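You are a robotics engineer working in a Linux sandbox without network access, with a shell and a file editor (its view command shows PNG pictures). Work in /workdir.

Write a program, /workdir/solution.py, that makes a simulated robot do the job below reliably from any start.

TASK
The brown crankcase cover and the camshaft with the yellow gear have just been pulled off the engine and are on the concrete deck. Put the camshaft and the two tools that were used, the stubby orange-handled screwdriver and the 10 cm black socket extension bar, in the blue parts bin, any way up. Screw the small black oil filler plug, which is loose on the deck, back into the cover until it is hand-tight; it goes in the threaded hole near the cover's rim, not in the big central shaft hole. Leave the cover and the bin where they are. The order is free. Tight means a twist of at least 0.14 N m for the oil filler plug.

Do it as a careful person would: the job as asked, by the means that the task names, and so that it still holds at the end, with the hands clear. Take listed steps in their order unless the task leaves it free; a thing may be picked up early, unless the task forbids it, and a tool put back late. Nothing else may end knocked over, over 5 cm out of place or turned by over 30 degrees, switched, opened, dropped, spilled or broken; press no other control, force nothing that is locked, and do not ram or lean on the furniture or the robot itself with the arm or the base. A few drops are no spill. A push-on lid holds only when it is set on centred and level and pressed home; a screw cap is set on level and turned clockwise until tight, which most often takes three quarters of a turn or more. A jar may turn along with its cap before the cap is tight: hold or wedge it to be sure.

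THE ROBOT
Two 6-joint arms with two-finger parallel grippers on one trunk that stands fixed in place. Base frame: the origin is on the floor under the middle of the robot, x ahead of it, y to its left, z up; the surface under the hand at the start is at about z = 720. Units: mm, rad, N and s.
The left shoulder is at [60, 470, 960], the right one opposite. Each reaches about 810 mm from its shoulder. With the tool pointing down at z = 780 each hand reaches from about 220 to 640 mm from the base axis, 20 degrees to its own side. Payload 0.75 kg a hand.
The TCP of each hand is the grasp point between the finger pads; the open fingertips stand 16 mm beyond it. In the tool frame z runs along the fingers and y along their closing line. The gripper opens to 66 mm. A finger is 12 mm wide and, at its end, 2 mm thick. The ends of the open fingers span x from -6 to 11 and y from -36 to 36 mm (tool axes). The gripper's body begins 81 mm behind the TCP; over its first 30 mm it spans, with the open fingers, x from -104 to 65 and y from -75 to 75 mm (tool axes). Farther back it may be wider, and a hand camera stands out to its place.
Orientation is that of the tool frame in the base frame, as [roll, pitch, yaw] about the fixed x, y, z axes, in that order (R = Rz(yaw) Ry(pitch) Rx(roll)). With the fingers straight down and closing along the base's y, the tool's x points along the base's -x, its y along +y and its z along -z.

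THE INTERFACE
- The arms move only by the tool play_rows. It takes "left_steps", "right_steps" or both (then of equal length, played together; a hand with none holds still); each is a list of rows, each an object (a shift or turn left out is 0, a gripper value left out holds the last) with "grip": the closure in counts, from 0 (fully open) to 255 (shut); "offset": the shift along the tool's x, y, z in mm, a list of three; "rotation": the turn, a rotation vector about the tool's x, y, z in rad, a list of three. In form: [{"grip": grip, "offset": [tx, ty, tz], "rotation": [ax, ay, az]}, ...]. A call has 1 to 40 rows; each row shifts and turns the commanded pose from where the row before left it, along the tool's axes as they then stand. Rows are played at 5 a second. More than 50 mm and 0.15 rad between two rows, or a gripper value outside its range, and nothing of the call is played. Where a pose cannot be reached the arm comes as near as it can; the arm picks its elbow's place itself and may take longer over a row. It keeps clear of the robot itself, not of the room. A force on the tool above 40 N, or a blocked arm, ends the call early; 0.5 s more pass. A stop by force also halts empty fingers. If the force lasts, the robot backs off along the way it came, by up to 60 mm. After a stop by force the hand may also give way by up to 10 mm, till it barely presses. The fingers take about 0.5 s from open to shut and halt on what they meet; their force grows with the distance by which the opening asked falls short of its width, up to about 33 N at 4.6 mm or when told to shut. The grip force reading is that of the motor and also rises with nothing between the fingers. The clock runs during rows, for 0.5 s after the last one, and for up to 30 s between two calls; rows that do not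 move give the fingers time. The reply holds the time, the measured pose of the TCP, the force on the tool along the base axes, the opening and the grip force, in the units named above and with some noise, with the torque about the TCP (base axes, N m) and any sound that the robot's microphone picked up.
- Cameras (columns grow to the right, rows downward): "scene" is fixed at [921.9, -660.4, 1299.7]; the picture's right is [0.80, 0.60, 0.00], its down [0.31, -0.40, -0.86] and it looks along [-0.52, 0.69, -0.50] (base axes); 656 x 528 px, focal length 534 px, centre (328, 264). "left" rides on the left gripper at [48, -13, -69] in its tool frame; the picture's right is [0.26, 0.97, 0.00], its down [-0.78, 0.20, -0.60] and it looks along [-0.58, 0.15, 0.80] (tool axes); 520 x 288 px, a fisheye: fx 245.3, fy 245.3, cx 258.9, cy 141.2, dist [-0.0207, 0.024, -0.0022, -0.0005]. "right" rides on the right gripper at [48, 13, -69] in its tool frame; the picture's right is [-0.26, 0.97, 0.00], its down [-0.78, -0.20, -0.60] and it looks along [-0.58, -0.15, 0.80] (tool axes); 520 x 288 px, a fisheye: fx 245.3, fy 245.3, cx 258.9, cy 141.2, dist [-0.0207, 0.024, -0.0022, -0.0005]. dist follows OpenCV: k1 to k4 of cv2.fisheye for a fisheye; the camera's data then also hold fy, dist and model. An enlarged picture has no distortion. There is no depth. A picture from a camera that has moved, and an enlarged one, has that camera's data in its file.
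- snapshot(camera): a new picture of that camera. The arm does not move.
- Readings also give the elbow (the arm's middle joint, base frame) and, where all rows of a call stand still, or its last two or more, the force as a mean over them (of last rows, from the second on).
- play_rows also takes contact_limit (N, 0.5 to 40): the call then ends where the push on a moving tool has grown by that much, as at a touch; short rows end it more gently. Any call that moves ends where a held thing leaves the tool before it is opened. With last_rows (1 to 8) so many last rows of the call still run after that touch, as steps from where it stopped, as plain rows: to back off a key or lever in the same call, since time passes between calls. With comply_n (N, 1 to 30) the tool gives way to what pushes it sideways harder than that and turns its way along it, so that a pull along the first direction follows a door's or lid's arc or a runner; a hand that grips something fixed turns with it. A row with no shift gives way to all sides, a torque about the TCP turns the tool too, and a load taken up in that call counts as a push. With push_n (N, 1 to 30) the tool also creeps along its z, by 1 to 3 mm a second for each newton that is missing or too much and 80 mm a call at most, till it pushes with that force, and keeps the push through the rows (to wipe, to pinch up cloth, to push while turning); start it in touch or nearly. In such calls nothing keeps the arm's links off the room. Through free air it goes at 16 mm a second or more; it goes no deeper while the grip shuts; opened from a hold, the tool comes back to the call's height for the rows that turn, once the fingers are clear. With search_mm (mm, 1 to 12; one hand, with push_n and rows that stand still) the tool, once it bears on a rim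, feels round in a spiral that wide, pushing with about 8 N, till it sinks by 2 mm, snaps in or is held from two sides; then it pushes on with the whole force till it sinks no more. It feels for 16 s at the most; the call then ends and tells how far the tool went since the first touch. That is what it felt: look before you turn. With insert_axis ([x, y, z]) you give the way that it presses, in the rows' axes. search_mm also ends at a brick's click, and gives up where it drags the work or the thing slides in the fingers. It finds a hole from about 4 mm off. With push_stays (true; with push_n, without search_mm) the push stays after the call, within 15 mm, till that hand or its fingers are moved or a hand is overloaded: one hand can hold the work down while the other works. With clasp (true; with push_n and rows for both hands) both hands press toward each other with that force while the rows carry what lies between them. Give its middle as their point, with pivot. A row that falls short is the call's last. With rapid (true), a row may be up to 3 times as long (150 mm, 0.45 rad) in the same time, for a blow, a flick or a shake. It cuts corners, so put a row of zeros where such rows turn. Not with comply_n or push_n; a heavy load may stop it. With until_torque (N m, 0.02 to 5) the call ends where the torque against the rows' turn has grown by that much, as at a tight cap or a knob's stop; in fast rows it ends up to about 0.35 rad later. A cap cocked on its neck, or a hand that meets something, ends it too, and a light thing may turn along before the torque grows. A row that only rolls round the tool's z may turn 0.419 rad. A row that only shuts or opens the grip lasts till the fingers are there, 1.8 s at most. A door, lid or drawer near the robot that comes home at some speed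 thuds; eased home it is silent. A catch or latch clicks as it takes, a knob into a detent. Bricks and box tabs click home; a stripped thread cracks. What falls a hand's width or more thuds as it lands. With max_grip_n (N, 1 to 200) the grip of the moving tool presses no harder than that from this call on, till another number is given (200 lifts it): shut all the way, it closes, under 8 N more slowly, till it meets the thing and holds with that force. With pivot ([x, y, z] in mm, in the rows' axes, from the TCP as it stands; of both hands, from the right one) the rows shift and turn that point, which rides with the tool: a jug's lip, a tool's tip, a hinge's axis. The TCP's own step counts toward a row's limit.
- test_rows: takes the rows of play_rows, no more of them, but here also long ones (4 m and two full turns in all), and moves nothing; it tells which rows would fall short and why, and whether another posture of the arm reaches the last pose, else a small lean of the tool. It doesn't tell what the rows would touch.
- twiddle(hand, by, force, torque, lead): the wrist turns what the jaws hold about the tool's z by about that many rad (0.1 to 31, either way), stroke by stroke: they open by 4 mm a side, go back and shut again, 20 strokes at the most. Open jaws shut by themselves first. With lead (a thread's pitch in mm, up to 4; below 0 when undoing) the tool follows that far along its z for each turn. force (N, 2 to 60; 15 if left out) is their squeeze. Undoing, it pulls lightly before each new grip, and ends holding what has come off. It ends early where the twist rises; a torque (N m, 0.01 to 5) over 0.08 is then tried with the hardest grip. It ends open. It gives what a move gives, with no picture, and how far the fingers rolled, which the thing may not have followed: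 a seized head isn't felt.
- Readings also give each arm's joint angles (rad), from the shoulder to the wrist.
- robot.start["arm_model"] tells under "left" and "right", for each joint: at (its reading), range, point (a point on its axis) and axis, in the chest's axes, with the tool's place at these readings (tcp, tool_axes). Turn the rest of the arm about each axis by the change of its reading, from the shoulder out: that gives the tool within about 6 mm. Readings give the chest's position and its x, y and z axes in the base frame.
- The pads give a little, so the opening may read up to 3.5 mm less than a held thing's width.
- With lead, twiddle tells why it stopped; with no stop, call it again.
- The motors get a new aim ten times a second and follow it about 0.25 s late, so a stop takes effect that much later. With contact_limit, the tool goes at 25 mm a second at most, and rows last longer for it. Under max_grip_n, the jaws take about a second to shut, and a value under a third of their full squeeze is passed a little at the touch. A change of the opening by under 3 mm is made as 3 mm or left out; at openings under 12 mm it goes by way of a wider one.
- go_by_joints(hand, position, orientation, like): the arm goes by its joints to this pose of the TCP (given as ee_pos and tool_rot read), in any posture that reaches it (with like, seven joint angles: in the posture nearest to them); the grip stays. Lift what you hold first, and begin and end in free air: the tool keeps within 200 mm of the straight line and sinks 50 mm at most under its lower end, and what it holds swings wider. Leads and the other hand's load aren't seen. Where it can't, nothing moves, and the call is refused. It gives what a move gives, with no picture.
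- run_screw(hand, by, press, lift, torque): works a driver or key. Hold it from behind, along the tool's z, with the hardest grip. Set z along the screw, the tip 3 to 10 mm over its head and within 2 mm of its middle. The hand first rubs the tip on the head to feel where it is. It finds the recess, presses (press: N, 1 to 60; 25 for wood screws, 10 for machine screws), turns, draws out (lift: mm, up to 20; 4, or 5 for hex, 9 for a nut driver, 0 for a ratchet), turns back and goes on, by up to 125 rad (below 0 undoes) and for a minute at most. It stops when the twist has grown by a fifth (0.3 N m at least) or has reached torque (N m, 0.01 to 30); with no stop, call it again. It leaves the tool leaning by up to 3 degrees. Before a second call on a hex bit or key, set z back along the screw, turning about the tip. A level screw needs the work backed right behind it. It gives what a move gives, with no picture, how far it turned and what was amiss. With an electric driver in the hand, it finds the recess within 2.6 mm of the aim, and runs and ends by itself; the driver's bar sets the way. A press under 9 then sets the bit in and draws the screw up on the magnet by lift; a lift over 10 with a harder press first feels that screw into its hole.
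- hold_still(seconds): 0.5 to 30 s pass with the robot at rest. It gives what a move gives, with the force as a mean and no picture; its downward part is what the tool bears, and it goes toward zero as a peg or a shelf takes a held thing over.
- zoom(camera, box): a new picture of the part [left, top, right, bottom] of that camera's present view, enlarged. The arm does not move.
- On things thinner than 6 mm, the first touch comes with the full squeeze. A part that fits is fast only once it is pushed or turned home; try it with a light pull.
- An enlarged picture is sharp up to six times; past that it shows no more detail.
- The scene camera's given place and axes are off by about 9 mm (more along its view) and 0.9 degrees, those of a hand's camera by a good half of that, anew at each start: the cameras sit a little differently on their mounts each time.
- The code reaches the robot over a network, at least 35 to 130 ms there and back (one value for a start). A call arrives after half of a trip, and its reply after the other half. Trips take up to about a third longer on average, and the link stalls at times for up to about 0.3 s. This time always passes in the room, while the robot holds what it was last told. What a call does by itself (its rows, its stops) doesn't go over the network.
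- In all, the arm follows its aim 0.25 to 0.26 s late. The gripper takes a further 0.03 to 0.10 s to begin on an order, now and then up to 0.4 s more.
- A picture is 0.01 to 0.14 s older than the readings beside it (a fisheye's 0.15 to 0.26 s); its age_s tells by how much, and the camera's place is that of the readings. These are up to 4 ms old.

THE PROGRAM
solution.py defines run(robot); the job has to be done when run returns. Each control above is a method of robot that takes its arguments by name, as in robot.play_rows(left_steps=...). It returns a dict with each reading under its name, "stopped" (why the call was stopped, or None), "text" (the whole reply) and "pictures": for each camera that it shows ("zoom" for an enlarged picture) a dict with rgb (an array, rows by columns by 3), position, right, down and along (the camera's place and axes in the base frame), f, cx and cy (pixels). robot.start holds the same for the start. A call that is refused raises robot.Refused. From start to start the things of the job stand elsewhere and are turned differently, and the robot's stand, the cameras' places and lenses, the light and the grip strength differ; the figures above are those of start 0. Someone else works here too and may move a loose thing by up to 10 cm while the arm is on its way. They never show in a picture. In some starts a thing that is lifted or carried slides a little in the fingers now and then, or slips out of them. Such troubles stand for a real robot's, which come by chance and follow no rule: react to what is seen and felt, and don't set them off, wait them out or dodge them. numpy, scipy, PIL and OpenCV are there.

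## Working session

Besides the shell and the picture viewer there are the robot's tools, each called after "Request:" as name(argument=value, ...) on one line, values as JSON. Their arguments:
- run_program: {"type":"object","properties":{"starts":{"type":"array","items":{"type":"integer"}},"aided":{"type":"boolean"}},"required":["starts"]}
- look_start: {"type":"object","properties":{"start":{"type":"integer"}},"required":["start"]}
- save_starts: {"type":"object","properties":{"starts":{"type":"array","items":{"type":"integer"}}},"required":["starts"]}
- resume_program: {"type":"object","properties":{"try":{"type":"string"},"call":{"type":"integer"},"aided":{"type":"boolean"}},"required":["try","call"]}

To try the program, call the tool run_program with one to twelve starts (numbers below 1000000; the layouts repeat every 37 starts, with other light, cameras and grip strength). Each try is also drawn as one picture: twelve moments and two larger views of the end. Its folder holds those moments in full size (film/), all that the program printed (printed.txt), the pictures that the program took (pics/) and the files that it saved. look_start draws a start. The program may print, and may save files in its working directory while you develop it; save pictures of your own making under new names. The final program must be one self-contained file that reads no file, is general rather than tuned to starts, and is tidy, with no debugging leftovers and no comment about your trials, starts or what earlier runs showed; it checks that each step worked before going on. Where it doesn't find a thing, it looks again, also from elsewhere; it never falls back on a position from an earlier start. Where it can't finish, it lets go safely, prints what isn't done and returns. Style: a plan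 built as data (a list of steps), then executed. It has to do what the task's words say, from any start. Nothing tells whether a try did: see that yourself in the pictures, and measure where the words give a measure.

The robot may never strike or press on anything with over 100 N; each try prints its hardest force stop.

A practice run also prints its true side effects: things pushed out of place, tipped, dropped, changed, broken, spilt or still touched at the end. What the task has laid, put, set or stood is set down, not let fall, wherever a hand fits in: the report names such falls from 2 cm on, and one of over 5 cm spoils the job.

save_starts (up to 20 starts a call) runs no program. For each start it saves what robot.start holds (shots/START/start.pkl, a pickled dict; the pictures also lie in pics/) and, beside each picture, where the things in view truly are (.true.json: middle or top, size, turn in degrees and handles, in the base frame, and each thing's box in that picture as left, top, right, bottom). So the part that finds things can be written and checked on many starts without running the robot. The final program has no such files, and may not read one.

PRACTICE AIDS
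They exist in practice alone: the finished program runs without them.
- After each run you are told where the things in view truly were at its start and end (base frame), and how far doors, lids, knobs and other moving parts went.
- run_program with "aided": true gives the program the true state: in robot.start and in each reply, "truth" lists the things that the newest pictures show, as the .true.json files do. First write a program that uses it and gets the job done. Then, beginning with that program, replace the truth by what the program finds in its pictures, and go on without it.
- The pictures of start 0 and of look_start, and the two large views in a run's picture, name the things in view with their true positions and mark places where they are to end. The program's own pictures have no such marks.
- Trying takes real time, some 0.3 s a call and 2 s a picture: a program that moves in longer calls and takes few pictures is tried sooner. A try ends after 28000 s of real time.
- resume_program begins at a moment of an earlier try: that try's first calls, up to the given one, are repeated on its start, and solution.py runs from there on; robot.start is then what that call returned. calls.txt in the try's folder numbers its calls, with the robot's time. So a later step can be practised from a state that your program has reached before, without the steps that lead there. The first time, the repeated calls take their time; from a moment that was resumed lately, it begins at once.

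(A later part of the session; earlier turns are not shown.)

```bash
cd /workdir && cat src/a_geom.py src/b_arm.py
```

```text
import copy
import functools
import itertools
from collections import namedtuple

import cv2
import numpy as np
from scipy.spatial import ConvexHull
from scipy.spatial.transform import Rotation

DECK = 720.0
UP = np.array([0.0, 0.0, 1.0])
FINGERS_DOWN = np.diag([-1.0, 1.0, -1.0])
HANDS = ("left", "right")


class Trouble(Exception):
    """A step did not work out."""


# ---------------------------------------------------------------- geometry

def turn(vector):
    return cv2.Rodrigues(np.asarray(vector, float))[0]


def turn_vector(matrix):
    return Rotation.from_matrix(matrix).as_rotvec()


def yaw_turn(angle):
    return turn([0.0, 0.0, angle])


def unit(vector):
    vector = np.asarray(vector, float)
    return vector / np.linalg.norm(vector, axis=-1, keepdims=True)


def cross(a, b):
    return np.array([a[1] * b[2] - a[2] * b[1], a[2] * b[0] - a[0] * b[2], a[0] * b[1] - a[1] * b[0]])


def level(angle):
    return np.array([np.cos(angle), np.sin(angle), 0.0])


def heading(vector):
    return float(np.arctan2(vector[1], vector[0]))


def wrap(angle, period=2 * np.pi):
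    return (angle + period / 2) % period - period / 2


class Pose:
    """A place p and axes R (as columns)."""

    def __init__(self, p, R=np.eye(3)):
        self.p, self.R = np.array(p, float), np.array(R, float)

    def __matmul__(self, other):
        return Pose(self.p + self.R @ other.p, self.R @ other.R)

    def __call__(self, points):
        return np.asarray(points, float) @ self.R.T + self.p

    def inverse(self):
        return Pose(-self.R.T @ self.p, self.R.T)

    def shifted(self, shift):
        return Pose(self.p + shift, self.R)

    def turned(self, vector, about):
        matrix = turn(vector)
        return Pose(about + matrix @ (self.p - about), matrix @ self.R)

    def nudged(self, step):
        return self @ Pose(step[:3], turn(step[3:]))

    def toward(self, other, share):
        return Pose(self.p + share * (other.p - self.p),
                    self.R @ turn(share * turn_vector(self.R.T @ other.R)))

    def gap(self, other):
        return (np.linalg.norm(other.p - self.p),
                np.linalg.norm(turn_vector(self.R.T @ other.R)))


def pointing_down(position, yaw=0.0, lean=0.0, lean_to=0.0):
    """Tool pose facing yaw, with the fingertips leaning out toward lean_to."""
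    tilt = turn(lean * cross(level(lean_to), UP))
    return Pose(position, tilt @ yaw_turn(yaw) @ FINGERS_DOWN)


class Chain:
    """Kinematics of one arm."""

    JOINTS = [0, 1, 3, 4, 5, 6]

    def __init__(self, start, hand):
        model = start["arm_model"][hand]
        chest = Pose(start["chest position"], np.transpose(start["chest axes"]))
        self.zero = np.array(model["at"])[self.JOINTS]
        self.limits = np.array(model["range"])[self.JOINTS]
        self.points = chest(np.array(model["point"])[self.JOINTS])
        self.axes = unit(np.array(model["axis"])[self.JOINTS] @ chest.R.T)
        tool_axes = Rotation.from_matrix(np.transpose(model["tool_axes"])).as_matrix()
        self.tool = chest @ Pose(model["tcp"], tool_axes)
        self.shoulder = self.points[1]

    def links(self, q):
        """Tool pose, and a point on and the direction of each joint's axis."""
        R, t, points, axes = np.eye(3), np.zeros(3), [], []
        for point, axis, angle in zip(self.points, self.axes, q - self.zero):
            points.append(R @ point + t)
            axes.append(R @ axis)
            R = R @ turn(axis * angle)
            t = points[-1] - R @ point
        return Pose(t, R) @ self.tool, np.array(points), np.array(axes)

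    def forward(self, q):
        return self.links(q)[0]

    def inverse(self, goal, q):
        """Joint angles near q that give the goal, and the miss in mm."""
        for _ in range(40):
            pose, points, axes = self.links(q)
            error = np.r_[goal.p - pose.p, 200 * turn_vector(goal.R @ pose.R.T)]
            if np.linalg.norm(error) < 0.02:
                break
            J = np.vstack([np.cross(axes, pose.p - points).T, 200 * axes.T])
            step = np.linalg.solve(J.T @ J + 4 * np.eye(6), J.T @ error)
            q = q + step * min(1.0, 0.4 / np.abs(step).max())
        return q, np.linalg.norm(error)


# ---------------------------------------------------------------- cameras

class View:
    """An enlarged (undistorted) picture with its camera's pose."""

    def __init__(self, picture, hand=None, q=None):
        self.rgb, self.hand, self.q = picture["rgb"], hand, q
        axes = np.c_[picture["right"], picture["down"], picture["along"]]
        self.read_pose = Pose(picture["position"], Rotation.from_matrix(axes).as_matrix())
        self.pose = self.read_pose
        self.f = picture["f"]
        self.centre = np.array([picture["cx"], picture["cy"]]) - 0.5
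        self.clear = np.ones(self.rgb.shape[:2], np.uint8)
        self.tints = {}

    def project(self, points):
        local = (np.asarray(points, float) - self.pose.p) @ self.pose.R
        return local[..., :2] / np.maximum(local[..., 2:], 1e-2) * self.f + self.centre

    def directions(self, pixels):
        flat = (np.asarray(pixels, float) - self.centre) / self.f
        return np.concatenate([flat, np.ones(flat.shape[:-1] + (1,))], -1)

    def on_plane(self, pixels, z):
        rays = self.directions(pixels) @ self.pose.R.T
        return self.pose.p + rays * (z - self.pose.p[2]) / np.minimum(rays[..., 2:], -1e-3)

    def sample(self, image, points, method=cv2.INTER_LINEAR, outside=0):
        pixels = np.clip(self.project(points), -1e4, 1e4).astype(np.float32)
        return cv2.remap(image, pixels[..., 0], pixels[..., 1], method, borderValue=outside)


def plane_grid(low, high, step, z):
    x, y = np.meshgrid(np.arange(low[0], high[0], step), np.arange(low[1], high[1], step))
    return np.dstack([x, y, np.full(x.shape, z)])


# ---------------------------------------------------------------- calibration

def deck_marks(view):
    """Specks of the deck in a view: their pixels, places and descriptors."""
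    height = view.pose.p[2] - DECK
    middle = view.pose.p + 0.6 * height * view.pose.R[:, 2]
    grid = plane_grid(middle - 1.3 * height, middle + 1.3 * height, 0.9, DECK)
    grey = cv2.cvtColor(view.rgb, cv2.COLOR_RGB2GRAY)
    saturation = cv2.cvtColor(view.rgb, cv2.COLOR_RGB2HSV)[..., 1]
    plain = (grey > 0.5 * np.percentile(grey, 70)) & (saturation < np.median(saturation) + 45)
    plain = cv2.morphologyEx(plain.astype(np.uint8), cv2.MORPH_CLOSE, np.ones((5, 5)))
    plain = cv2.erode(plain, np.ones((9, 9)), borderValue=0)
    mask = view.sample(plain, grid, cv2.INTER_NEAREST)
    image = view.sample(grey.astype(np.float32), grid, cv2.INTER_CUBIC) * mask
    weight = cv2.GaussianBlur(mask.astype(np.float32), (0, 0), 11)
    ground = cv2.GaussianBlur(image, (0, 0), 11) / np.maximum(weight, 1e-3)
    specks = np.clip(128 + 900.0 * mask * (image / np.maximum(ground, 1) - 1), 0, 255)
    finder = cv2.SIFT_create(1500, contrastThreshold=0.02)
    keys, descriptors = finder.detectAndCompute(specks.astype(np.uint8), mask)
    if len(keys) < 20:
        return None
    places = grid[0, 0] + 0.9 * np.array([key.pt + (0.0,) for key in keys]) - [0.22, 0.22, 0]
    return view.project(places), places[:, :2], descriptors


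def common_marks(first, second):
    """Pixels of the same specks in two views."""
    found = cv2.BFMatcher().knnMatch(first[2], second[2], k=2)
    pairs = np.array([(a.queryIdx, a.trainIdx) for a, b in found
                      if a.distance < 0.8 * b.distance], int).reshape(-1, 2)
    pairs = pairs[np.linalg.norm(first[1][pairs[:, 0]] - second[1][pairs[:, 1]], axis=1) < 130]
    if len(pairs) < 16:
        return None
    _, fits = cv2.findHomography(first[1][pairs[:, 0]], second[1][pairs[:, 1]], cv2.RANSAC, 1.3)
    if fits is None or fits.sum() < 16:
        return None
    pairs = pairs[fits[:, 0] > 0]
    pairs = pairs[::max(1, len(pairs) // 50)]
    return first[0][pairs[:, 0]], second[0][pairs[:, 1]]


ERROR_SPREAD = np.r_[0.010, 0.006, 0.006, 0.06, 0.06, 0.04,   # joint offsets
                     5.0, 5.0, 1.5, 0.005, 0.005,             # shift and tilt of the arm's foot
                     5.0, 5.0, 5.0, 0.007, 0.007, 0.007]      # the camera's mount


def true_foot(chain, errors):
    """The rigid shift by which an arm's foot differs from the model."""
    return Pose(errors[6:9]).turned([errors[9], errors[10], 0.0], chain.shoulder)


def true_camera(chain, errors, view):
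    tool = true_foot(chain, errors) @ chain.forward(view.q + errors[:6])
    return (tool @ chain.forward(view.q).inverse() @ view.read_pose).nudged(errors[11:])


def calibrate(chains, views):
    """Errors of each arm under which all views agree on the deck, and their uncertainty."""
    marks = [deck_marks(view) for view in views]
    links = []
    for i, j in itertools.combinations(range(len(views)), 2):
        if marks[i] and marks[j] and views[i].pose.gap(views[j].pose)[0] < 520:
            shared = common_marks(marks[i], marks[j])
            if shared:
                links.append((i, j, views[i].directions(shared[0]), views[j].directions(shared[1])))
    if not links:
        raise Trouble("the deck's texture could not be followed from view to view")
    owner = [np.concatenate([[link[k]] * len(link[2]) for link in links]) for k in (0, 1)]
    rays = [np.concatenate([link[k] for link in links]) for k in (2, 3)]
    count = len(ERROR_SPREAD)
    spread = np.r_[ERROR_SPREAD, ERROR_SPREAD, ([0.25] * 3 + [0.001] * 3) * len(views)]
    x = np.zeros(len(spread))

    def camera(view, values):
        return true_camera(chains[view.hand], values[:count], view).nudged(values[count:])

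    def ground(pose, directions):
        along = directions @ pose.R.T
        return pose.p[:2] + along[:, :2] * (DECK - pose.p[2]) / along[:, 2:]

    columns = [np.r_[count * HANDS.index(view.hand) + np.arange(count), 2 * count + 6 * n + np.arange(6)]
               for n, view in enumerate(views)]
    for tolerance in (30, 10, 3, 1, 0.6, 0.6, 0.6):
        misses, J = np.zeros((len(owner[0]), 2)), np.zeros((len(owner[0]), 2, len(x)))
        for n, (view, own) in enumerate(zip(views, columns)):
            values = (x * spread)[own]
            poses = [camera(view, values + step) for step in np.diag(1e-3 * spread[own])]
            for side, sign in ((0, 1), (1, -1)):
                seen = owner[side] == n
                places = ground(camera(view, values), rays[side][seen])
                misses[seen] += sign * places
                for column, pose in zip(own, poses):
                    J[seen, :, column] += sign * (ground(pose, rays[side][seen]) - places) / 1e-3
        weights = 1 / (0.6 * np.sqrt(1 + (misses ** 2).sum(1) / tolerance ** 2))
        J = (J * weights[:, None, None]).reshape(-1, len(x))
        normal = J.T @ J + np.eye(len(x))
        x -= np.linalg.solve(normal, J.T @ (misses * weights[:, None]).ravel() + x)
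    for view, own in zip(views, columns):
        view.pose = camera(view, (x * spread)[own])
    doubt = np.sqrt(np.diag(np.linalg.inv(normal))) * spread
    return (dict(zip(HANDS, (x * spread)[:2 * count].reshape(2, -1))),
            dict(zip(HANDS, doubt[:2 * count].reshape(2, -1))))


# ---------------------------------------------------------------- arms

WIDE_BOX = [80, 0, 440, 150]
FULL_OPENING = 66.0
JOINT_PACE = np.array([0.045, 0.045, 0.06, 0.09, 0.09, 0.12])
SETTLING = np.diag([1, 1, 0.6, 70, 70, 40])
PLATE_FRONT, PLATE_HEIGHTS = 178.0, (880.0, 912.0)


class Arm:
    """One arm, moved in calibrated coordinates with its joints' friction allowed for."""

    def __init__(self, cell, hand):
        self.cell, self.robot, self.hand = cell, cell.robot, hand
        self.side = 1 if hand == "left" else -1
        self.chain = Chain(cell.robot.start, hand)
        self.errors = np.zeros(len(ERROR_SPREAD))
        self.lens = cell.robot.start["pictures"][hand]
        axes = np.c_[self.lens["right"], self.lens["down"], self.lens["along"]]
        self.mount = self.read_pose().inverse() @ Pose(self.lens["position"], axes)
        self.drift, self.stickiness = np.zeros(6), np.ones(6)
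        self.aim, self.adrift = self.q, True
        self.load = self.held = None

    def reading(self, name):
        return self.cell.state[f"{self.hand}_{name}"]

    def read_pose(self):
        return Pose(self.reading("ee_pos"), Rotation.from_euler("xyz", self.reading("tool_rot")).as_matrix())

    @property
    def q(self):
        """Joint angles, refined by the tool's pose, which is read more finely."""
        return self.chain.inverse(self.read_pose(), np.array(self.reading("joint angles"))[Chain.JOINTS])[0]

    @property
    def shoulder(self):
        return self.chain.shoulder + self.errors[6:9]

    @property
    def pose(self):
        return self.tool_at(self.q)

    @property
    def twist(self):
        """Torque against a clockwise roll of the hand."""
        return -np.dot(self.reading("moment"), self.pose.R[:, 2])

    @property
    def opening(self):
        return self.reading("grip_width")

    def tool_at(self, q):
        return true_foot(self.chain, self.errors) @ self.chain.forward(q + self.errors[:6])

    def camera_at(self, tool):
        return (tool @ self.mount).nudged(self.errors[11:])

    def bearing(self, point):
        return heading(point - self.shoulder)

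    def joints_for(self, goal, near=None, bend=0.2):
        """Joint readings that put the tool at the goal, or None if it is out of reach."""
        if near is None:
            out = self.bearing(goal.p)
            roll = wrap(heading(goal.R[:, 1]) - np.pi / 2 - out)
            near = np.array([-self.side * out, 0.4, 1.3, 0.0, 1.2, self.side * roll])
        goal = true_foot(self.chain, self.errors).inverse() @ goal
        q, miss = self.chain.inverse(goal, near + self.errors[:6])
        q = q - self.errors[:6]
        inside = np.all((q > self.chain.limits[:, 0] + 0.07) & (q < self.chain.limits[:, 1] - 0.07))
        return q if miss < 0.1 and inside and q[2] > bend and q[4] > 0.12 else None

    def reach(self, goal, near=None, bend=0.2):
        q = self.joints_for(goal, near, bend)
        if q is None:
            raise Trouble(f"the {self.hand} arm cannot reach {goal.p.round()}")
        return q

    def band(self, q):
        """Middle and half width of the range in which a joint's aim leaves it at rest."""
        wrist = self.chain.links(q)[1][4]
        stretch = np.linalg.norm((wrist - self.chain.shoulder)[:2]) / 100 - 4.5
        middle = np.array([0.5, -21.5 - 5.6 * stretch, -6, 0, 0, 1])
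        half = np.array([2.5, 18 + 2 * stretch, 6, 2, 3.5, 3])
        return 1e-3 * middle + self.drift, 1e-3 * half * self.stickiness

    def aim_for(self, q, slack):
        """The aim that holds the joints at q; slack is -1 or 1 for a joint that moves."""
        middle, half = self.band(q)
        return q + middle + half * slack

    def learn(self, slack):
        """Correct the band from how far the joints that have just moved trail their aim."""
        middle, half = self.band(self.q)
        surprise = np.where(np.abs(slack) == 1, np.clip(self.aim - self.q - middle - half * slack, -0.01, 0.01), 0)
        self.drift += 0.4 * surprise
        self.stickiness = np.clip(self.stickiness * (1 + 0.15 * slack * surprise / half), 0.4, 2.5)

    def jump(self, q):
        """Go by the joints, through free air; this also ties the robot's commanded pose to the aim."""
        self.aim = self.aim_for(q, np.clip((q - self.q) / 0.02, -1, 1))
        pose = self.chain.forward(self.aim)
        self.adrift = bool(self.cell.call("go_by_joints", hand=self.hand, position=pose.p.tolist(),
                                          orientation=Rotation.from_matrix(pose.R).as_euler("xyz").tolist(),
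                                          like=np.insert(self.aim, 2, 0.0).tolist()))

    def play(self, aims):
        """Play rows that lead through the given joint aims; tells why they were stopped."""
        rows, last = [], self.chain.forward(self.aim)
        for aim in aims:
            start, end = last, self.chain.forward(aim)
            shift, angle = start.gap(end)
            parts = int(max(shift / 45, angle / 0.14)) + 1
            for k in range(parts):
                pose = start.toward(end, (k + 1) / parts)
                step = last.inverse() @ pose
                rows.append({"offset": step.p.tolist(), "rotation": turn_vector(step.R).tolist()})
                last = pose
        self.aim = aims[-1]
        for first in range(0, len(rows), 40):
            stopped = self.cell.call("play_rows", **{f"{self.hand}_steps": rows[first:first + 40]})
            if stopped:
                self.aim, self.adrift = self.q, True
                return stopped
        return None

    def lead(self, path, free=True):
        """Lead the joints along a path of joint angles; free tells that nothing is touched."""
        q, aims = self.q, []
        middle, half = self.band(q)
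        slack = np.clip((self.aim - q - middle) / half, -1, 1)
        for ahead in path:
            slack, q = np.clip(slack + (ahead - q) / 0.0015, -1, 1), ahead
            aims.append(self.aim_for(q, slack))
        stopped = self.play(aims + aims[-1:])
        if stopped:
            raise Trouble(f"the {self.hand} arm was stopped: {stopped}")
        if free:
            self.learn(slack * (np.abs(path[-1] - path[max(-len(path), -4)]) > 0.005))

    def line(self, goals, pace):
        """Joint angles along straight lines through the goals, pace mm apart."""
        path, last = [self.q], self.pose
        for goal in goals:
            shift, angle = last.gap(goal)
            parts = int(max(shift, 200 * angle) / pace) + 1
            for k in range(parts):
                path.append(self.reach(last.toward(goal, (k + 1) / parts), path[-1], bend=0.1))
            last = goal
        return path[1:]

    def follow(self, goals, pace=20.0, free=True):
        self.lead(self.line(goals, pace), free)

    def settle(self, goal, tolerance=1.0, tip=(0, 0, 0), tries=8, weights=SETTLING):
        """Work a point of the tool onto its goal, moving as few joints as will do."""
        for _ in range(tries):
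            pose, (_, points, axes) = self.pose, self.chain.links(self.q + self.errors[:6])
            error = weights @ np.r_[goal(tip) - pose(tip), turn_vector(goal.R @ pose.R.T)]
            if np.linalg.norm(error) < tolerance:
                return
            J = weights @ np.vstack([np.cross(axes, pose(tip) - points).T, axes.T])
            options = []
            for moving in itertools.product((0.0, 1.0), repeat=6):
                step = np.linalg.lstsq(J * moving, error, rcond=None)[0] * moving
                jitter = 0.0017 * np.linalg.norm(J * moving)
                options.append((np.hypot(np.linalg.norm(J @ step - error), jitter) + 20 * np.abs(step).max(), step))
            step = min(options[1:], key=lambda option: option[0])[1]
            middle, half = self.band(self.q)
            way = np.sign(step)
            lag = np.maximum(way * (self.aim - self.q - middle), 0.8 * half)
            self.play([np.where(way == 0, self.aim, self.q + step + middle + way * lag)] * 2)

    def sinking(self, point):
        """How a point that rides with the tool moves, in mm per rad, as the shoulder is lowered."""
        _, points, axes = self.chain.links(self.q + self.errors[:6])
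        return cross(axes[1], point - points[1])

    def sink(self, point, depth):
        """Lower a point by the shoulder alone; the other joints stay put, so its way is exact."""
        angles = np.linspace(0, depth, int(abs(depth)) + 2)[1:] / -self.sinking(point)[2]
        self.lead([self.q + angle * np.eye(6)[1] for angle in angles], free=False)

    def grip(self, opening, force=200):
        closure = int(round(255 * (1 - opening / FULL_OPENING)))
        self.cell.call("play_rows", **{f"{self.hand}_steps": [{"grip": closure}]}, max_grip_n=force)

    def in_the_way(self, with_load=True):
        """The parts, in the tool frame, that block the camera's view."""
        return fingers(self.opening) + [self.held(part) for part in (self.load.body if self.load and with_load else [])]

    def visible(self, groups):
        """For each group of points in the tool frame, the share that the camera sees."""
        view = View(self.lens)
        view.pose = self.camera_at(Pose([0, 0, 0]))
        return view.sample(1 - draw_parts(view, self.in_the_way()), groups, cv2.INTER_NEAREST).mean(1)

    def look(self, target=None, radius=0.0, at_load=False):
        """A wide view, or an enlarged one of a ball round the target."""
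        box = WIDE_BOX
        if target is not None:
            local = self.camera_at(self.pose).inverse()(target)
            angle = np.arctan2(np.hypot(*local[:2]), local[2])
            middle = self.lens["f"] * angle * unit(local[:2]) + [self.lens["cx"], self.lens["cy"]]
            half = max(self.lens["f"] * np.arctan(radius / np.linalg.norm(local)), 35)
            size = self.lens["rgb"].shape[1::-1]
            box = np.r_[np.clip(middle - half, 0, np.subtract(size, 20)), np.clip(middle + half, 20, size)]
        reply = self.robot.zoom(camera=self.hand, box=[int(edge) for edge in box])
        view = View(reply["pictures"]["zoom"], self.hand, self.q)
        view.pose = true_camera(self.chain, self.errors, view)
        hidden = draw_parts(view, map(self.pose, self.in_the_way(not at_load)))
        pixels = np.dstack(np.indices(hidden.shape)[::-1])
        for z in PLATE_HEIGHTS:
            hidden |= (view.pose.p[2] > z) & (view.on_plane(pixels, z)[..., 0] < PLATE_FRONT)
        view.clear = 1 - cv2.dilate(hidden, np.ones((5, 5)))
        return view
```

```bash
cd /workdir && cat src/c_vision.py src/d_things.py
```

```text
# ---------------------------------------------------------------- outlines

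# How far inside its outline, in mm, a highlight may hide a colour.
GLINT = {"gloss": 3.5, "orange": 5.0, "yellow": 3.0, "blue": 4.0}


def disc(radius, z, x=0.0, y=0.0, corners=32):
    angles = np.linspace(0, 2 * np.pi, corners, endpoint=False)
    return np.c_[x + radius * np.cos(angles), y + radius * np.sin(angles), np.full(corners, z)]


def rod(radius, low, high, end_radius=None):
    return np.vstack([disc(radius, low), disc(end_radius or radius, high)])


def block(xs, ys, zs):
    return np.array(list(itertools.product(xs, ys, zs)), float)


def fingers(opening):
    """Convex parts that enclose both fingers, in the tool frame."""
    half = opening / 2
    tip = np.vstack([block((-3.5, 8.5), (half - 0.3, half + 2.5), (16,)),
                     block((-15, 21), (half, half + 23), (-30,))])
    root = np.vstack([tip[4:], block((-24, 30), (half, half + 29), (-46, -72))])
    return [part * (1, side, 1) for part in (tip, root) for side in (1, -1)]


def ramp(values, low, high):
    return np.clip((values - low) / (high - low), 0, 1)


def tint(view, name):
    """How strongly each pixel of the view shows the named colour."""
    if name not in view.tints:
        r, g, b = cv2.GaussianBlur(view.rgb.astype(np.float32), (0, 0), 0.7).transpose(2, 0, 1)
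        brightest = np.maximum(np.maximum(r, g), b)
        if name == "blue":
            image = ramp((b - r) / (b + r + 25), 0.09, 0.24)
        elif name == "yellow":
            image = ramp((np.minimum(r, 1.25 * g) - b) / (r + 15), 0.42, 0.62)
        elif name == "orange":
            image = np.sqrt(ramp((r - np.maximum(g, b)) / (r + g + 25), 0.06, 0.36))
        else:
            image = 0.75 * np.log((np.percentile(brightest, 75) + 12) / (brightest + 12))
        view.tints[name] = image.astype(np.float32)
    return view.tints[name]


def draw_parts(view, parts):
    mask = np.zeros(view.rgb.shape[:2], np.uint8)
    for part in parts:
        ahead = part[(part - view.pose.p) @ view.pose.R[:, 2] > 1]
        if len(ahead) > 2:
            corners = np.clip(view.project(ahead), -2e4, 2e4).round().astype(np.int32)
            cv2.fillConvexPoly(mask, cv2.convexHull(corners), 1)
    return mask


def pick_pixels(image, pixels, method=cv2.INTER_LINEAR):
    pixels = np.clip(pixels, -1e4, 1e4).astype(np.float32).reshape(len(pixels), -1, 2)
    return cv2.remap(image, pixels[..., 0], pixels[..., 1], method, borderMode=cv2.BORDER_REPLICATE)


def outline(view, parts, pose, count=120):
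    """Points (in the thing's frame) on the visible outline, with outward normals in the picture."""
    hulls = []
    for part in parts:
        if np.min((pose(part) - view.pose.p) @ view.pose.R[:, 2]) < 10:
            return np.zeros((0, 3)), np.zeros((0, 2))
        pixels = view.project(pose(part))
        order = cv2.convexHull(pixels.astype(np.float32), returnPoints=False)[:, 0]
        edges = np.roll(pixels[order], -1, 0) - pixels[order]
        lengths = np.maximum(np.linalg.norm(edges, axis=1), 1e-6)
        hulls.append((part[order], pixels[order], edges[:, ::-1] * (1, -1) / lengths[:, None], lengths))
    around = cv2.arcLength(cv2.convexHull(np.vstack([hull[1] for hull in hulls]).astype(np.float32)), True)
    spacing = np.clip(min(around, sum(hull[3].sum() for hull in hulls)) / count, 1.5, 12)
    points, normals = [], []
    for hull in hulls:
        corners, _, outward, lengths = hull
        marks = np.r_[0, np.cumsum(lengths)]
        along = np.arange(spacing / 2, marks[-1], spacing)
        edge = np.searchsorted(marks, along) - 1
        share = ((along - marks[edge]) / lengths[edge])[:, None]
        own = corners[edge] * (1 - share) + np.roll(corners, -1, 0)[edge] * share
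        pixels = view.project(pose(own))
        keep = np.all((pixels > 2) & (pixels < np.subtract(view.rgb.shape[1::-1], 3)), 1)
        beyond = pixels + 1.5 * outward[edge]
        for other in hulls:
            if other is not hull:
                keep &= (beyond @ other[2].T - (other[1] * other[2]).sum(1)).max(1) > 0
        if keep.any():
            keep &= pick_pixels(view.clear, pixels, cv2.INTER_NEAREST)[:, 0] > 0
        points.append(own[keep])
        normals.append(outward[edge][keep])
    return np.vstack(points), np.vstack(normals)


def edges_near(view, colour, pixels, normals, reach):
    """Offset along each normal to the likeliest place where the colour ends, and its strength."""
    steps = np.linspace(-reach, reach, 41)
    gap = max(1.2, reach / 8)
    line = pixels[:, None] + steps[:, None] * normals[:, None]
    image, side = tint(view, colour), gap * normals[:, None]
    drop = pick_pixels(image, line - side) - pick_pixels(image, line + side)
    drop *= pick_pixels(view.clear, line - side, cv2.INTER_NEAREST)
    best = np.argmax(drop * np.exp(-0.7 * (steps / reach) ** 2), 1)
    strength = drop[np.arange(len(drop)), best]
    near = np.abs(steps - steps[best][:, None]) <= 1.5 * gap
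    weights = near * np.maximum(drop - 0.6 * strength[:, None], 0) + 1e-9
    return (weights * steps).sum(1) / weights.sum(1), strength


def traces(views, layers, pose):
    """For each view and colour: the outline's points, their pixels and normals, and the pixels per mm."""
    for view, (colour, parts) in itertools.product(views, layers):
        points, normals = outline(view, parts, pose)
        pixels = view.project(pose(points))
        if colour == "bore":
            near_rim = (normals * (view.project(pose(points) - UP) - pixels)).sum(1) > 0
            points, pixels, normals = points[near_rim], pixels[near_rim], normals[near_rim]
        if len(points) >= 4:
            yield view, colour, points, pixels, normals, view.f / np.mean((pose(points) - view.pose.p) @ view.pose.R[:, 2])


def outline_share(views, layers, pose):
    """The share of the outline at which the colour ends, all sides counting alike; 0 if too little is in view."""
    found, weights = [], []
    for view, colour, _, pixels, normals, scale in traces(views, layers, pose):
        steps = max(1.5, 1.2 * scale) + np.r_[0, np.linspace(0, GLINT.get(colour, 0) * scale, 6)]
        steps[1:] *= -1
        shades = pick_pixels(tint(view, colour), pixels[:, None] + steps[:, None] * normals[:, None])
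        found += list(shades[:, 1:].max(1) - shades[:, 0] > 0.22)
        weights += list(1 / (4 + (np.maximum(normals @ normals.T, 0) ** 4).sum(1)))
    return np.average(found, weights=weights) if len(found) >= 20 else 0.0


def fit_outline(views, layers, pose, spread, reach):
    """Fit a thing's pose to its outline in the views; gives the pose and the share of the outline found.

    layers: (colour, convex parts) pairs. spread: how far the pose may change, along and about
    the base axes. reach: first search range in mm.
    """
    start, spread, x = pose, np.asarray(spread, float), np.zeros(6)
    reaches = np.geomspace(reach, 1.5, int(np.log(reach) / 0.3) + 2)

    def moved(values):
        return start.turned(values[3:] * spread[3:], start.p).shifted(values[:3] * spread[:3])

    for reach in np.r_[reaches[0], reaches, reaches[-1]]:
        normal, pull = np.eye(6), -x
        trials = [moved(x + 1e-3 * step) for step in np.eye(6)]
        for view, colour, points, pixels, normals, scale in traces(views, layers, moved(x)):
            offset, strength = edges_near(view, colour, pixels, normals, max(3.5, reach * scale))
            noise = max(0.6, 0.3 * reach * scale)
            J = np.array([((view.project(trial(points)) - pixels) * normals).sum(1) for trial in trials]) / (1e-3 * noise)
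            weights = min(1, 12 / len(points)) * ramp(strength, 0.1, 0.45) / (1 + (offset / noise) ** 2)
            normal, pull = normal + (J * weights) @ J.T, pull + J @ (weights * offset / noise)
        x = x + np.linalg.solve(normal, pull)
    return moved(x), outline_share(views, layers, moved(x))


# ---------------------------------------------------------------- things

BIN_FLOOR, BIN_RIM = 4.0, 125.0
BOSS_TOP = 56.0
THREAD_START, THREAD_END = BOSS_TOP - 8.3, BOSS_TOP - 11.8
FLANGE_TOP, TAB_TOP, TAB_THICKNESS = 16.7, 36.6, 5.8

# Where a thing is taken: the stretch of its axis, its width there, how far the closing line
# may be turned about the axis, the height over the ground that the fingertips keep, and the
# range of the hand's lean (below 0 the camera is on the low side and sees the thing's foot).
Hold = namedtuple("Hold", "stretch width spin tips lean", defaults=((-0.9, 0.9),))


class Thing:
    """A thing's looks (coloured convex parts), its body and the ways it rests and is held."""

    def __init__(self, name, layers, body, rests=((0, 0),), turns=24, trust=0.6, standing=None, lying=None):
        self.name, self.layers, self.body, self.turns, self.trust = name, layers, body, turns, trust
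        self.standing, self.lying = standing, lying
        self.corners = np.vstack(body)
        self.middle = (self.corners.min(0) + self.corners.max(0)) / 2
        self.radius = np.linalg.norm(self.corners - self.middle, axis=1).max()
        self.rests = [self.set_down(turn([0.0, tilt, 0.0]) @ yaw_turn(roll), np.zeros(3))
                      for tilt, roll in np.radians(rests)]
        self.pose, self.lost = None, True

    def set_down(self, axes, spot):
        """The pose with these axes that has the middle over the spot and touches its height."""
        return Pose(spot - np.r_[axes[:2] @ self.middle, (self.corners @ axes[2]).min()], axes)

    @property
    def centre(self):
        return self.pose(self.middle)

    @property
    def upright(self):
        return self.pose.R[2, 2] > 0.9

    @property
    def hold(self):
        return self.standing if self.upright else self.lying


def bin_wall(xs, ys, top):
    flare = 1 + 0.04 * top / BIN_RIM
    return np.vstack([block(xs, ys, (0,)), block(xs, ys, (top,)) * (flare, flare, 1)])


def make_things():
    plug = [rod(9, 0, 11.8), rod(14.35, 11.8, FLANGE_TOP), block((-12.7, 12.7), (-2.7, 2.7), (FLANGE_TOP, 36.4))]
    bar = [rod(4.8, -32.4, 23.5), rod(4.8, 23.5, 37.8, 8.2), rod(8.2, 37.8, 50)]
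    handle, cap = rod(13.7, -25, 25), rod(13.7, -47, -25)
    gear, shaft = rod(43, 103.5, 112.5), rod(9.7, 21, 103.5)
    tub = [bin_wall((-71, 71), (-112, 112), 70), bin_wall((-71, 71), (108, 112), BIN_RIM)]
    tub += [bin_wall(xs, (-112, 112), BIN_RIM) for xs in ((-71, -66), (66, 71))]
    walls = [block((-78, 78), (-122, -109), (0, 71)), block((-78, 78), (98, 122), (0, BIN_RIM))]
    walls += [block((side * x, side * 80), ys, (0, BIN_RIM))
              for side in (1, -1) for x, ys in ((68, (-122, 122)), (56, (-122, -108)))]
    bolts = [(-43.5, -34.3), (90.5, -118), (198, -41.5), (55, 124), (-6.8, 56)]
    rim = np.array([(-54, -40), (90, -130), (158, -101), (210, -44), (178, 58), (53, 136), (-17, 62)])
    shell = np.vstack([np.c_[rim, np.full(len(rim), z)] for z in (0, 45)])
    things = [
        Thing("cover", [("bore", [disc(9, 53.4)]), ("dark", [disc(20, 51, 75)]),
                        ("bore", [disc(4.3, 30.6, x, y, 12) for x, y in bolts])],
              [shell, rod(14.5, 0, BOSS_TOP), rod(36, 0, 53) + (75, 0, 0)], turns=120, trust=0.55),
        Thing("bin", [("blue", tub)], walls, turns=48, trust=0.5),
        Thing("camshaft", [("yellow", [gear, shaft])], [gear, shaft, rod(7, 0, 147)], [(0, 0), (71, 0)],
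              trust=0.5, standing=Hold((133, 136), 14, 1.6, 122), lying=Hold((55, 75), 19.4, 0.3, 16)),
        Thing("screwdriver", [("orange", [handle]), ("gloss", [cap])], [handle, cap, rod(3, 25, 60)],
              [(90, 0)], lying=Hold((-37, 15), 27.4, 0.6, 2.5)),
        Thing("bar", [("gloss", bar)], bar + [rod(4, -48, -32.4)], [(87.5, 0)], turns=48,
              lying=Hold((-24, 14), 9.6, 0.25, 1.0)),
        Thing("plug", [("dark", plug)], plug,
              [(0, 0), (0, 45), (0, 90), (0, 135), (66, 0), (66, 90), (96, 0), (118, 90)], trust=0.7,
              standing=Hold((28, 29), TAB_THICKNESS, 0.0, FLANGE_TOP + 3, (-0.9, -0.4)),
              lying=Hold((14, 15), 28.7, 0.2, 2.5))]
    return {thing.name: thing for thing in things}


# ---------------------------------------------------------------- finding things

CELL = 2.0
SHOULDER, WORK_RADIUS = (60.0, 470.0), 720.0
CONTRAST = {"blue": 0.6, "yellow": 0.6, "orange": 0.6, "dark": 0.8, "gloss": 0.8, "bore": 0.5}
ON_DECK = [30, 30, 0.7, 0.005, 0.005, 0.4]


def evidence(views, colour, grid):
    """The colour of each point of the grid: its median over the views, or for the tall bin its least."""
    stack = []
    for view in views:
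        steep = unit(view.pose.p - grid)[..., 2] > 0.5
        seen = steep & (view.sample(view.clear, grid, cv2.INTER_NEAREST) > 0)
        stack.append(np.where(seen, view.sample(tint(view, colour), grid), np.inf))
    stack = np.sort(stack, 0)
    count = np.isfinite(stack).sum(0, keepdims=True)
    ranks = (0 * count,) * 2 if colour == "blue" else (np.maximum(count - 1, 0) // 2, count // 2)
    middle = sum(np.take_along_axis(stack, rank, 0)[0] for rank in ranks)
    image = np.where(count[0] > 0, middle / 2, 0).astype(np.float32)
    if colour in ("dark", "gloss", "bore"):
        return cv2.morphologyEx(image, cv2.MORPH_TOPHAT, cv2.getStructuringElement(cv2.MORPH_ELLIPSE, (25, 25)))
    return image


def contrast_kernel(parts, pose):
    """Weights that take the mean over the parts' footprint less the mean round it."""
    half = int(max(np.abs(pose(part)[:, :2]).max() for part in parts) / CELL) + 8
    inside = np.zeros((2 * half + 1,) * 2, np.uint8)
    for part in parts:
        corners = cv2.convexHull((16 * (pose(part)[:, :2] / CELL + half)).round().astype(np.int32))
        cv2.fillConvexPoly(inside, corners, 1, shift=4)
    away = cv2.distanceTransform(1 - inside, cv2.DIST_L2, 3)
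    around = (away > 1) & (away < 5)
    return (inside / inside.sum() - around / around.sum()).astype(np.float32)


def candidates(views, thing, rest, low, high, taken):
    """Likely poses of the thing in this rest within the region, away from the taken bodies."""
    border = int(thing.radius / CELL) + 6
    low, high = low - border * CELL, high + border * CELL
    heights = [rest(parts[0])[:, 2] for _, parts in thing.layers]
    grids = [plane_grid(low, high, CELL, DECK + max(z.mean(), z.max() - 15)) for z in heights]
    maps = [evidence(views, colour, grid) / CONTRAST[colour] for (colour, _), grid in zip(thing.layers, grids)]
    turns = 1 if thing.standing and rest.R[2, 2] > 0.9 else thing.turns
    poses = [Pose([0, 0, 0], yaw_turn(2 * np.pi * k / turns)) @ rest for k in range(turns)]
    scores = []
    for pose in poses:
        each = [cv2.filter2D(image, -1, contrast_kernel(parts, pose)) for image, (_, parts) in zip(maps, thing.layers)]
        scores.append(np.min(each, 0) + 0.3 * np.mean(each, 0))
    best, which = np.pad(np.max(scores, 0)[border:-border, border:-border], border), np.argmax(scores, 0)
    best *= np.hypot(grids[0][..., 0] - SHOULDER[0], np.abs(grids[0][..., 1]) - SHOULDER[1]) < WORK_RADIUS + thing.radius
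    for body in taken:
        cv2.fillConvexPoly(best, cv2.convexHull(((body[:, :2] - low) / CELL).round().astype(np.int32)), 0)
    for _ in range(5):
        row, column = np.unravel_index(np.argmax(best), best.shape)
        if best[row, column] > 0.12:
            pose = poses[which[row, column]].shifted([*grids[0][row, column, :2], DECK])
            yield pose
            if turns > 1:
                yield pose.turned(np.pi * UP, pose(thing.middle))
            cv2.circle(best, (int(column), int(row)), 15, 0, -1)


def best_views(views, point, count=6):
    """The views that show a point largest and from above."""
    def worth(view):
        pixel, ray = view.project(point), view.pose.p - point
        shown = np.all((pixel > 10) & (pixel < len(view.rgb) - 10)) and view.clear[int(pixel[1]), int(pixel[0])]
        return shown * view.f * ray[2] / (ray @ ray)
    return [view for view in sorted(views, key=worth, reverse=True)[:count] if worth(view) > 0]


def search(views, thing, low, high, taken, ground):
    """The pose of the thing that fits the views best, and the share of its outline found."""
    best = None, 0.0
    for rest in thing.rests:
        if best[1] > 0.85 and rest.R[2, 2] < 0.9:
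            break
        for pose in candidates(views, thing, rest.shifted(ground * UP), np.array(low), np.array(high), taken):
            fit = fit_outline(best_views(views, pose(thing.middle)), thing.layers, pose, ON_DECK, 4 + thing.radius / 14)
            best = max(best, fit, key=lambda fit: fit[1])
    return best
```

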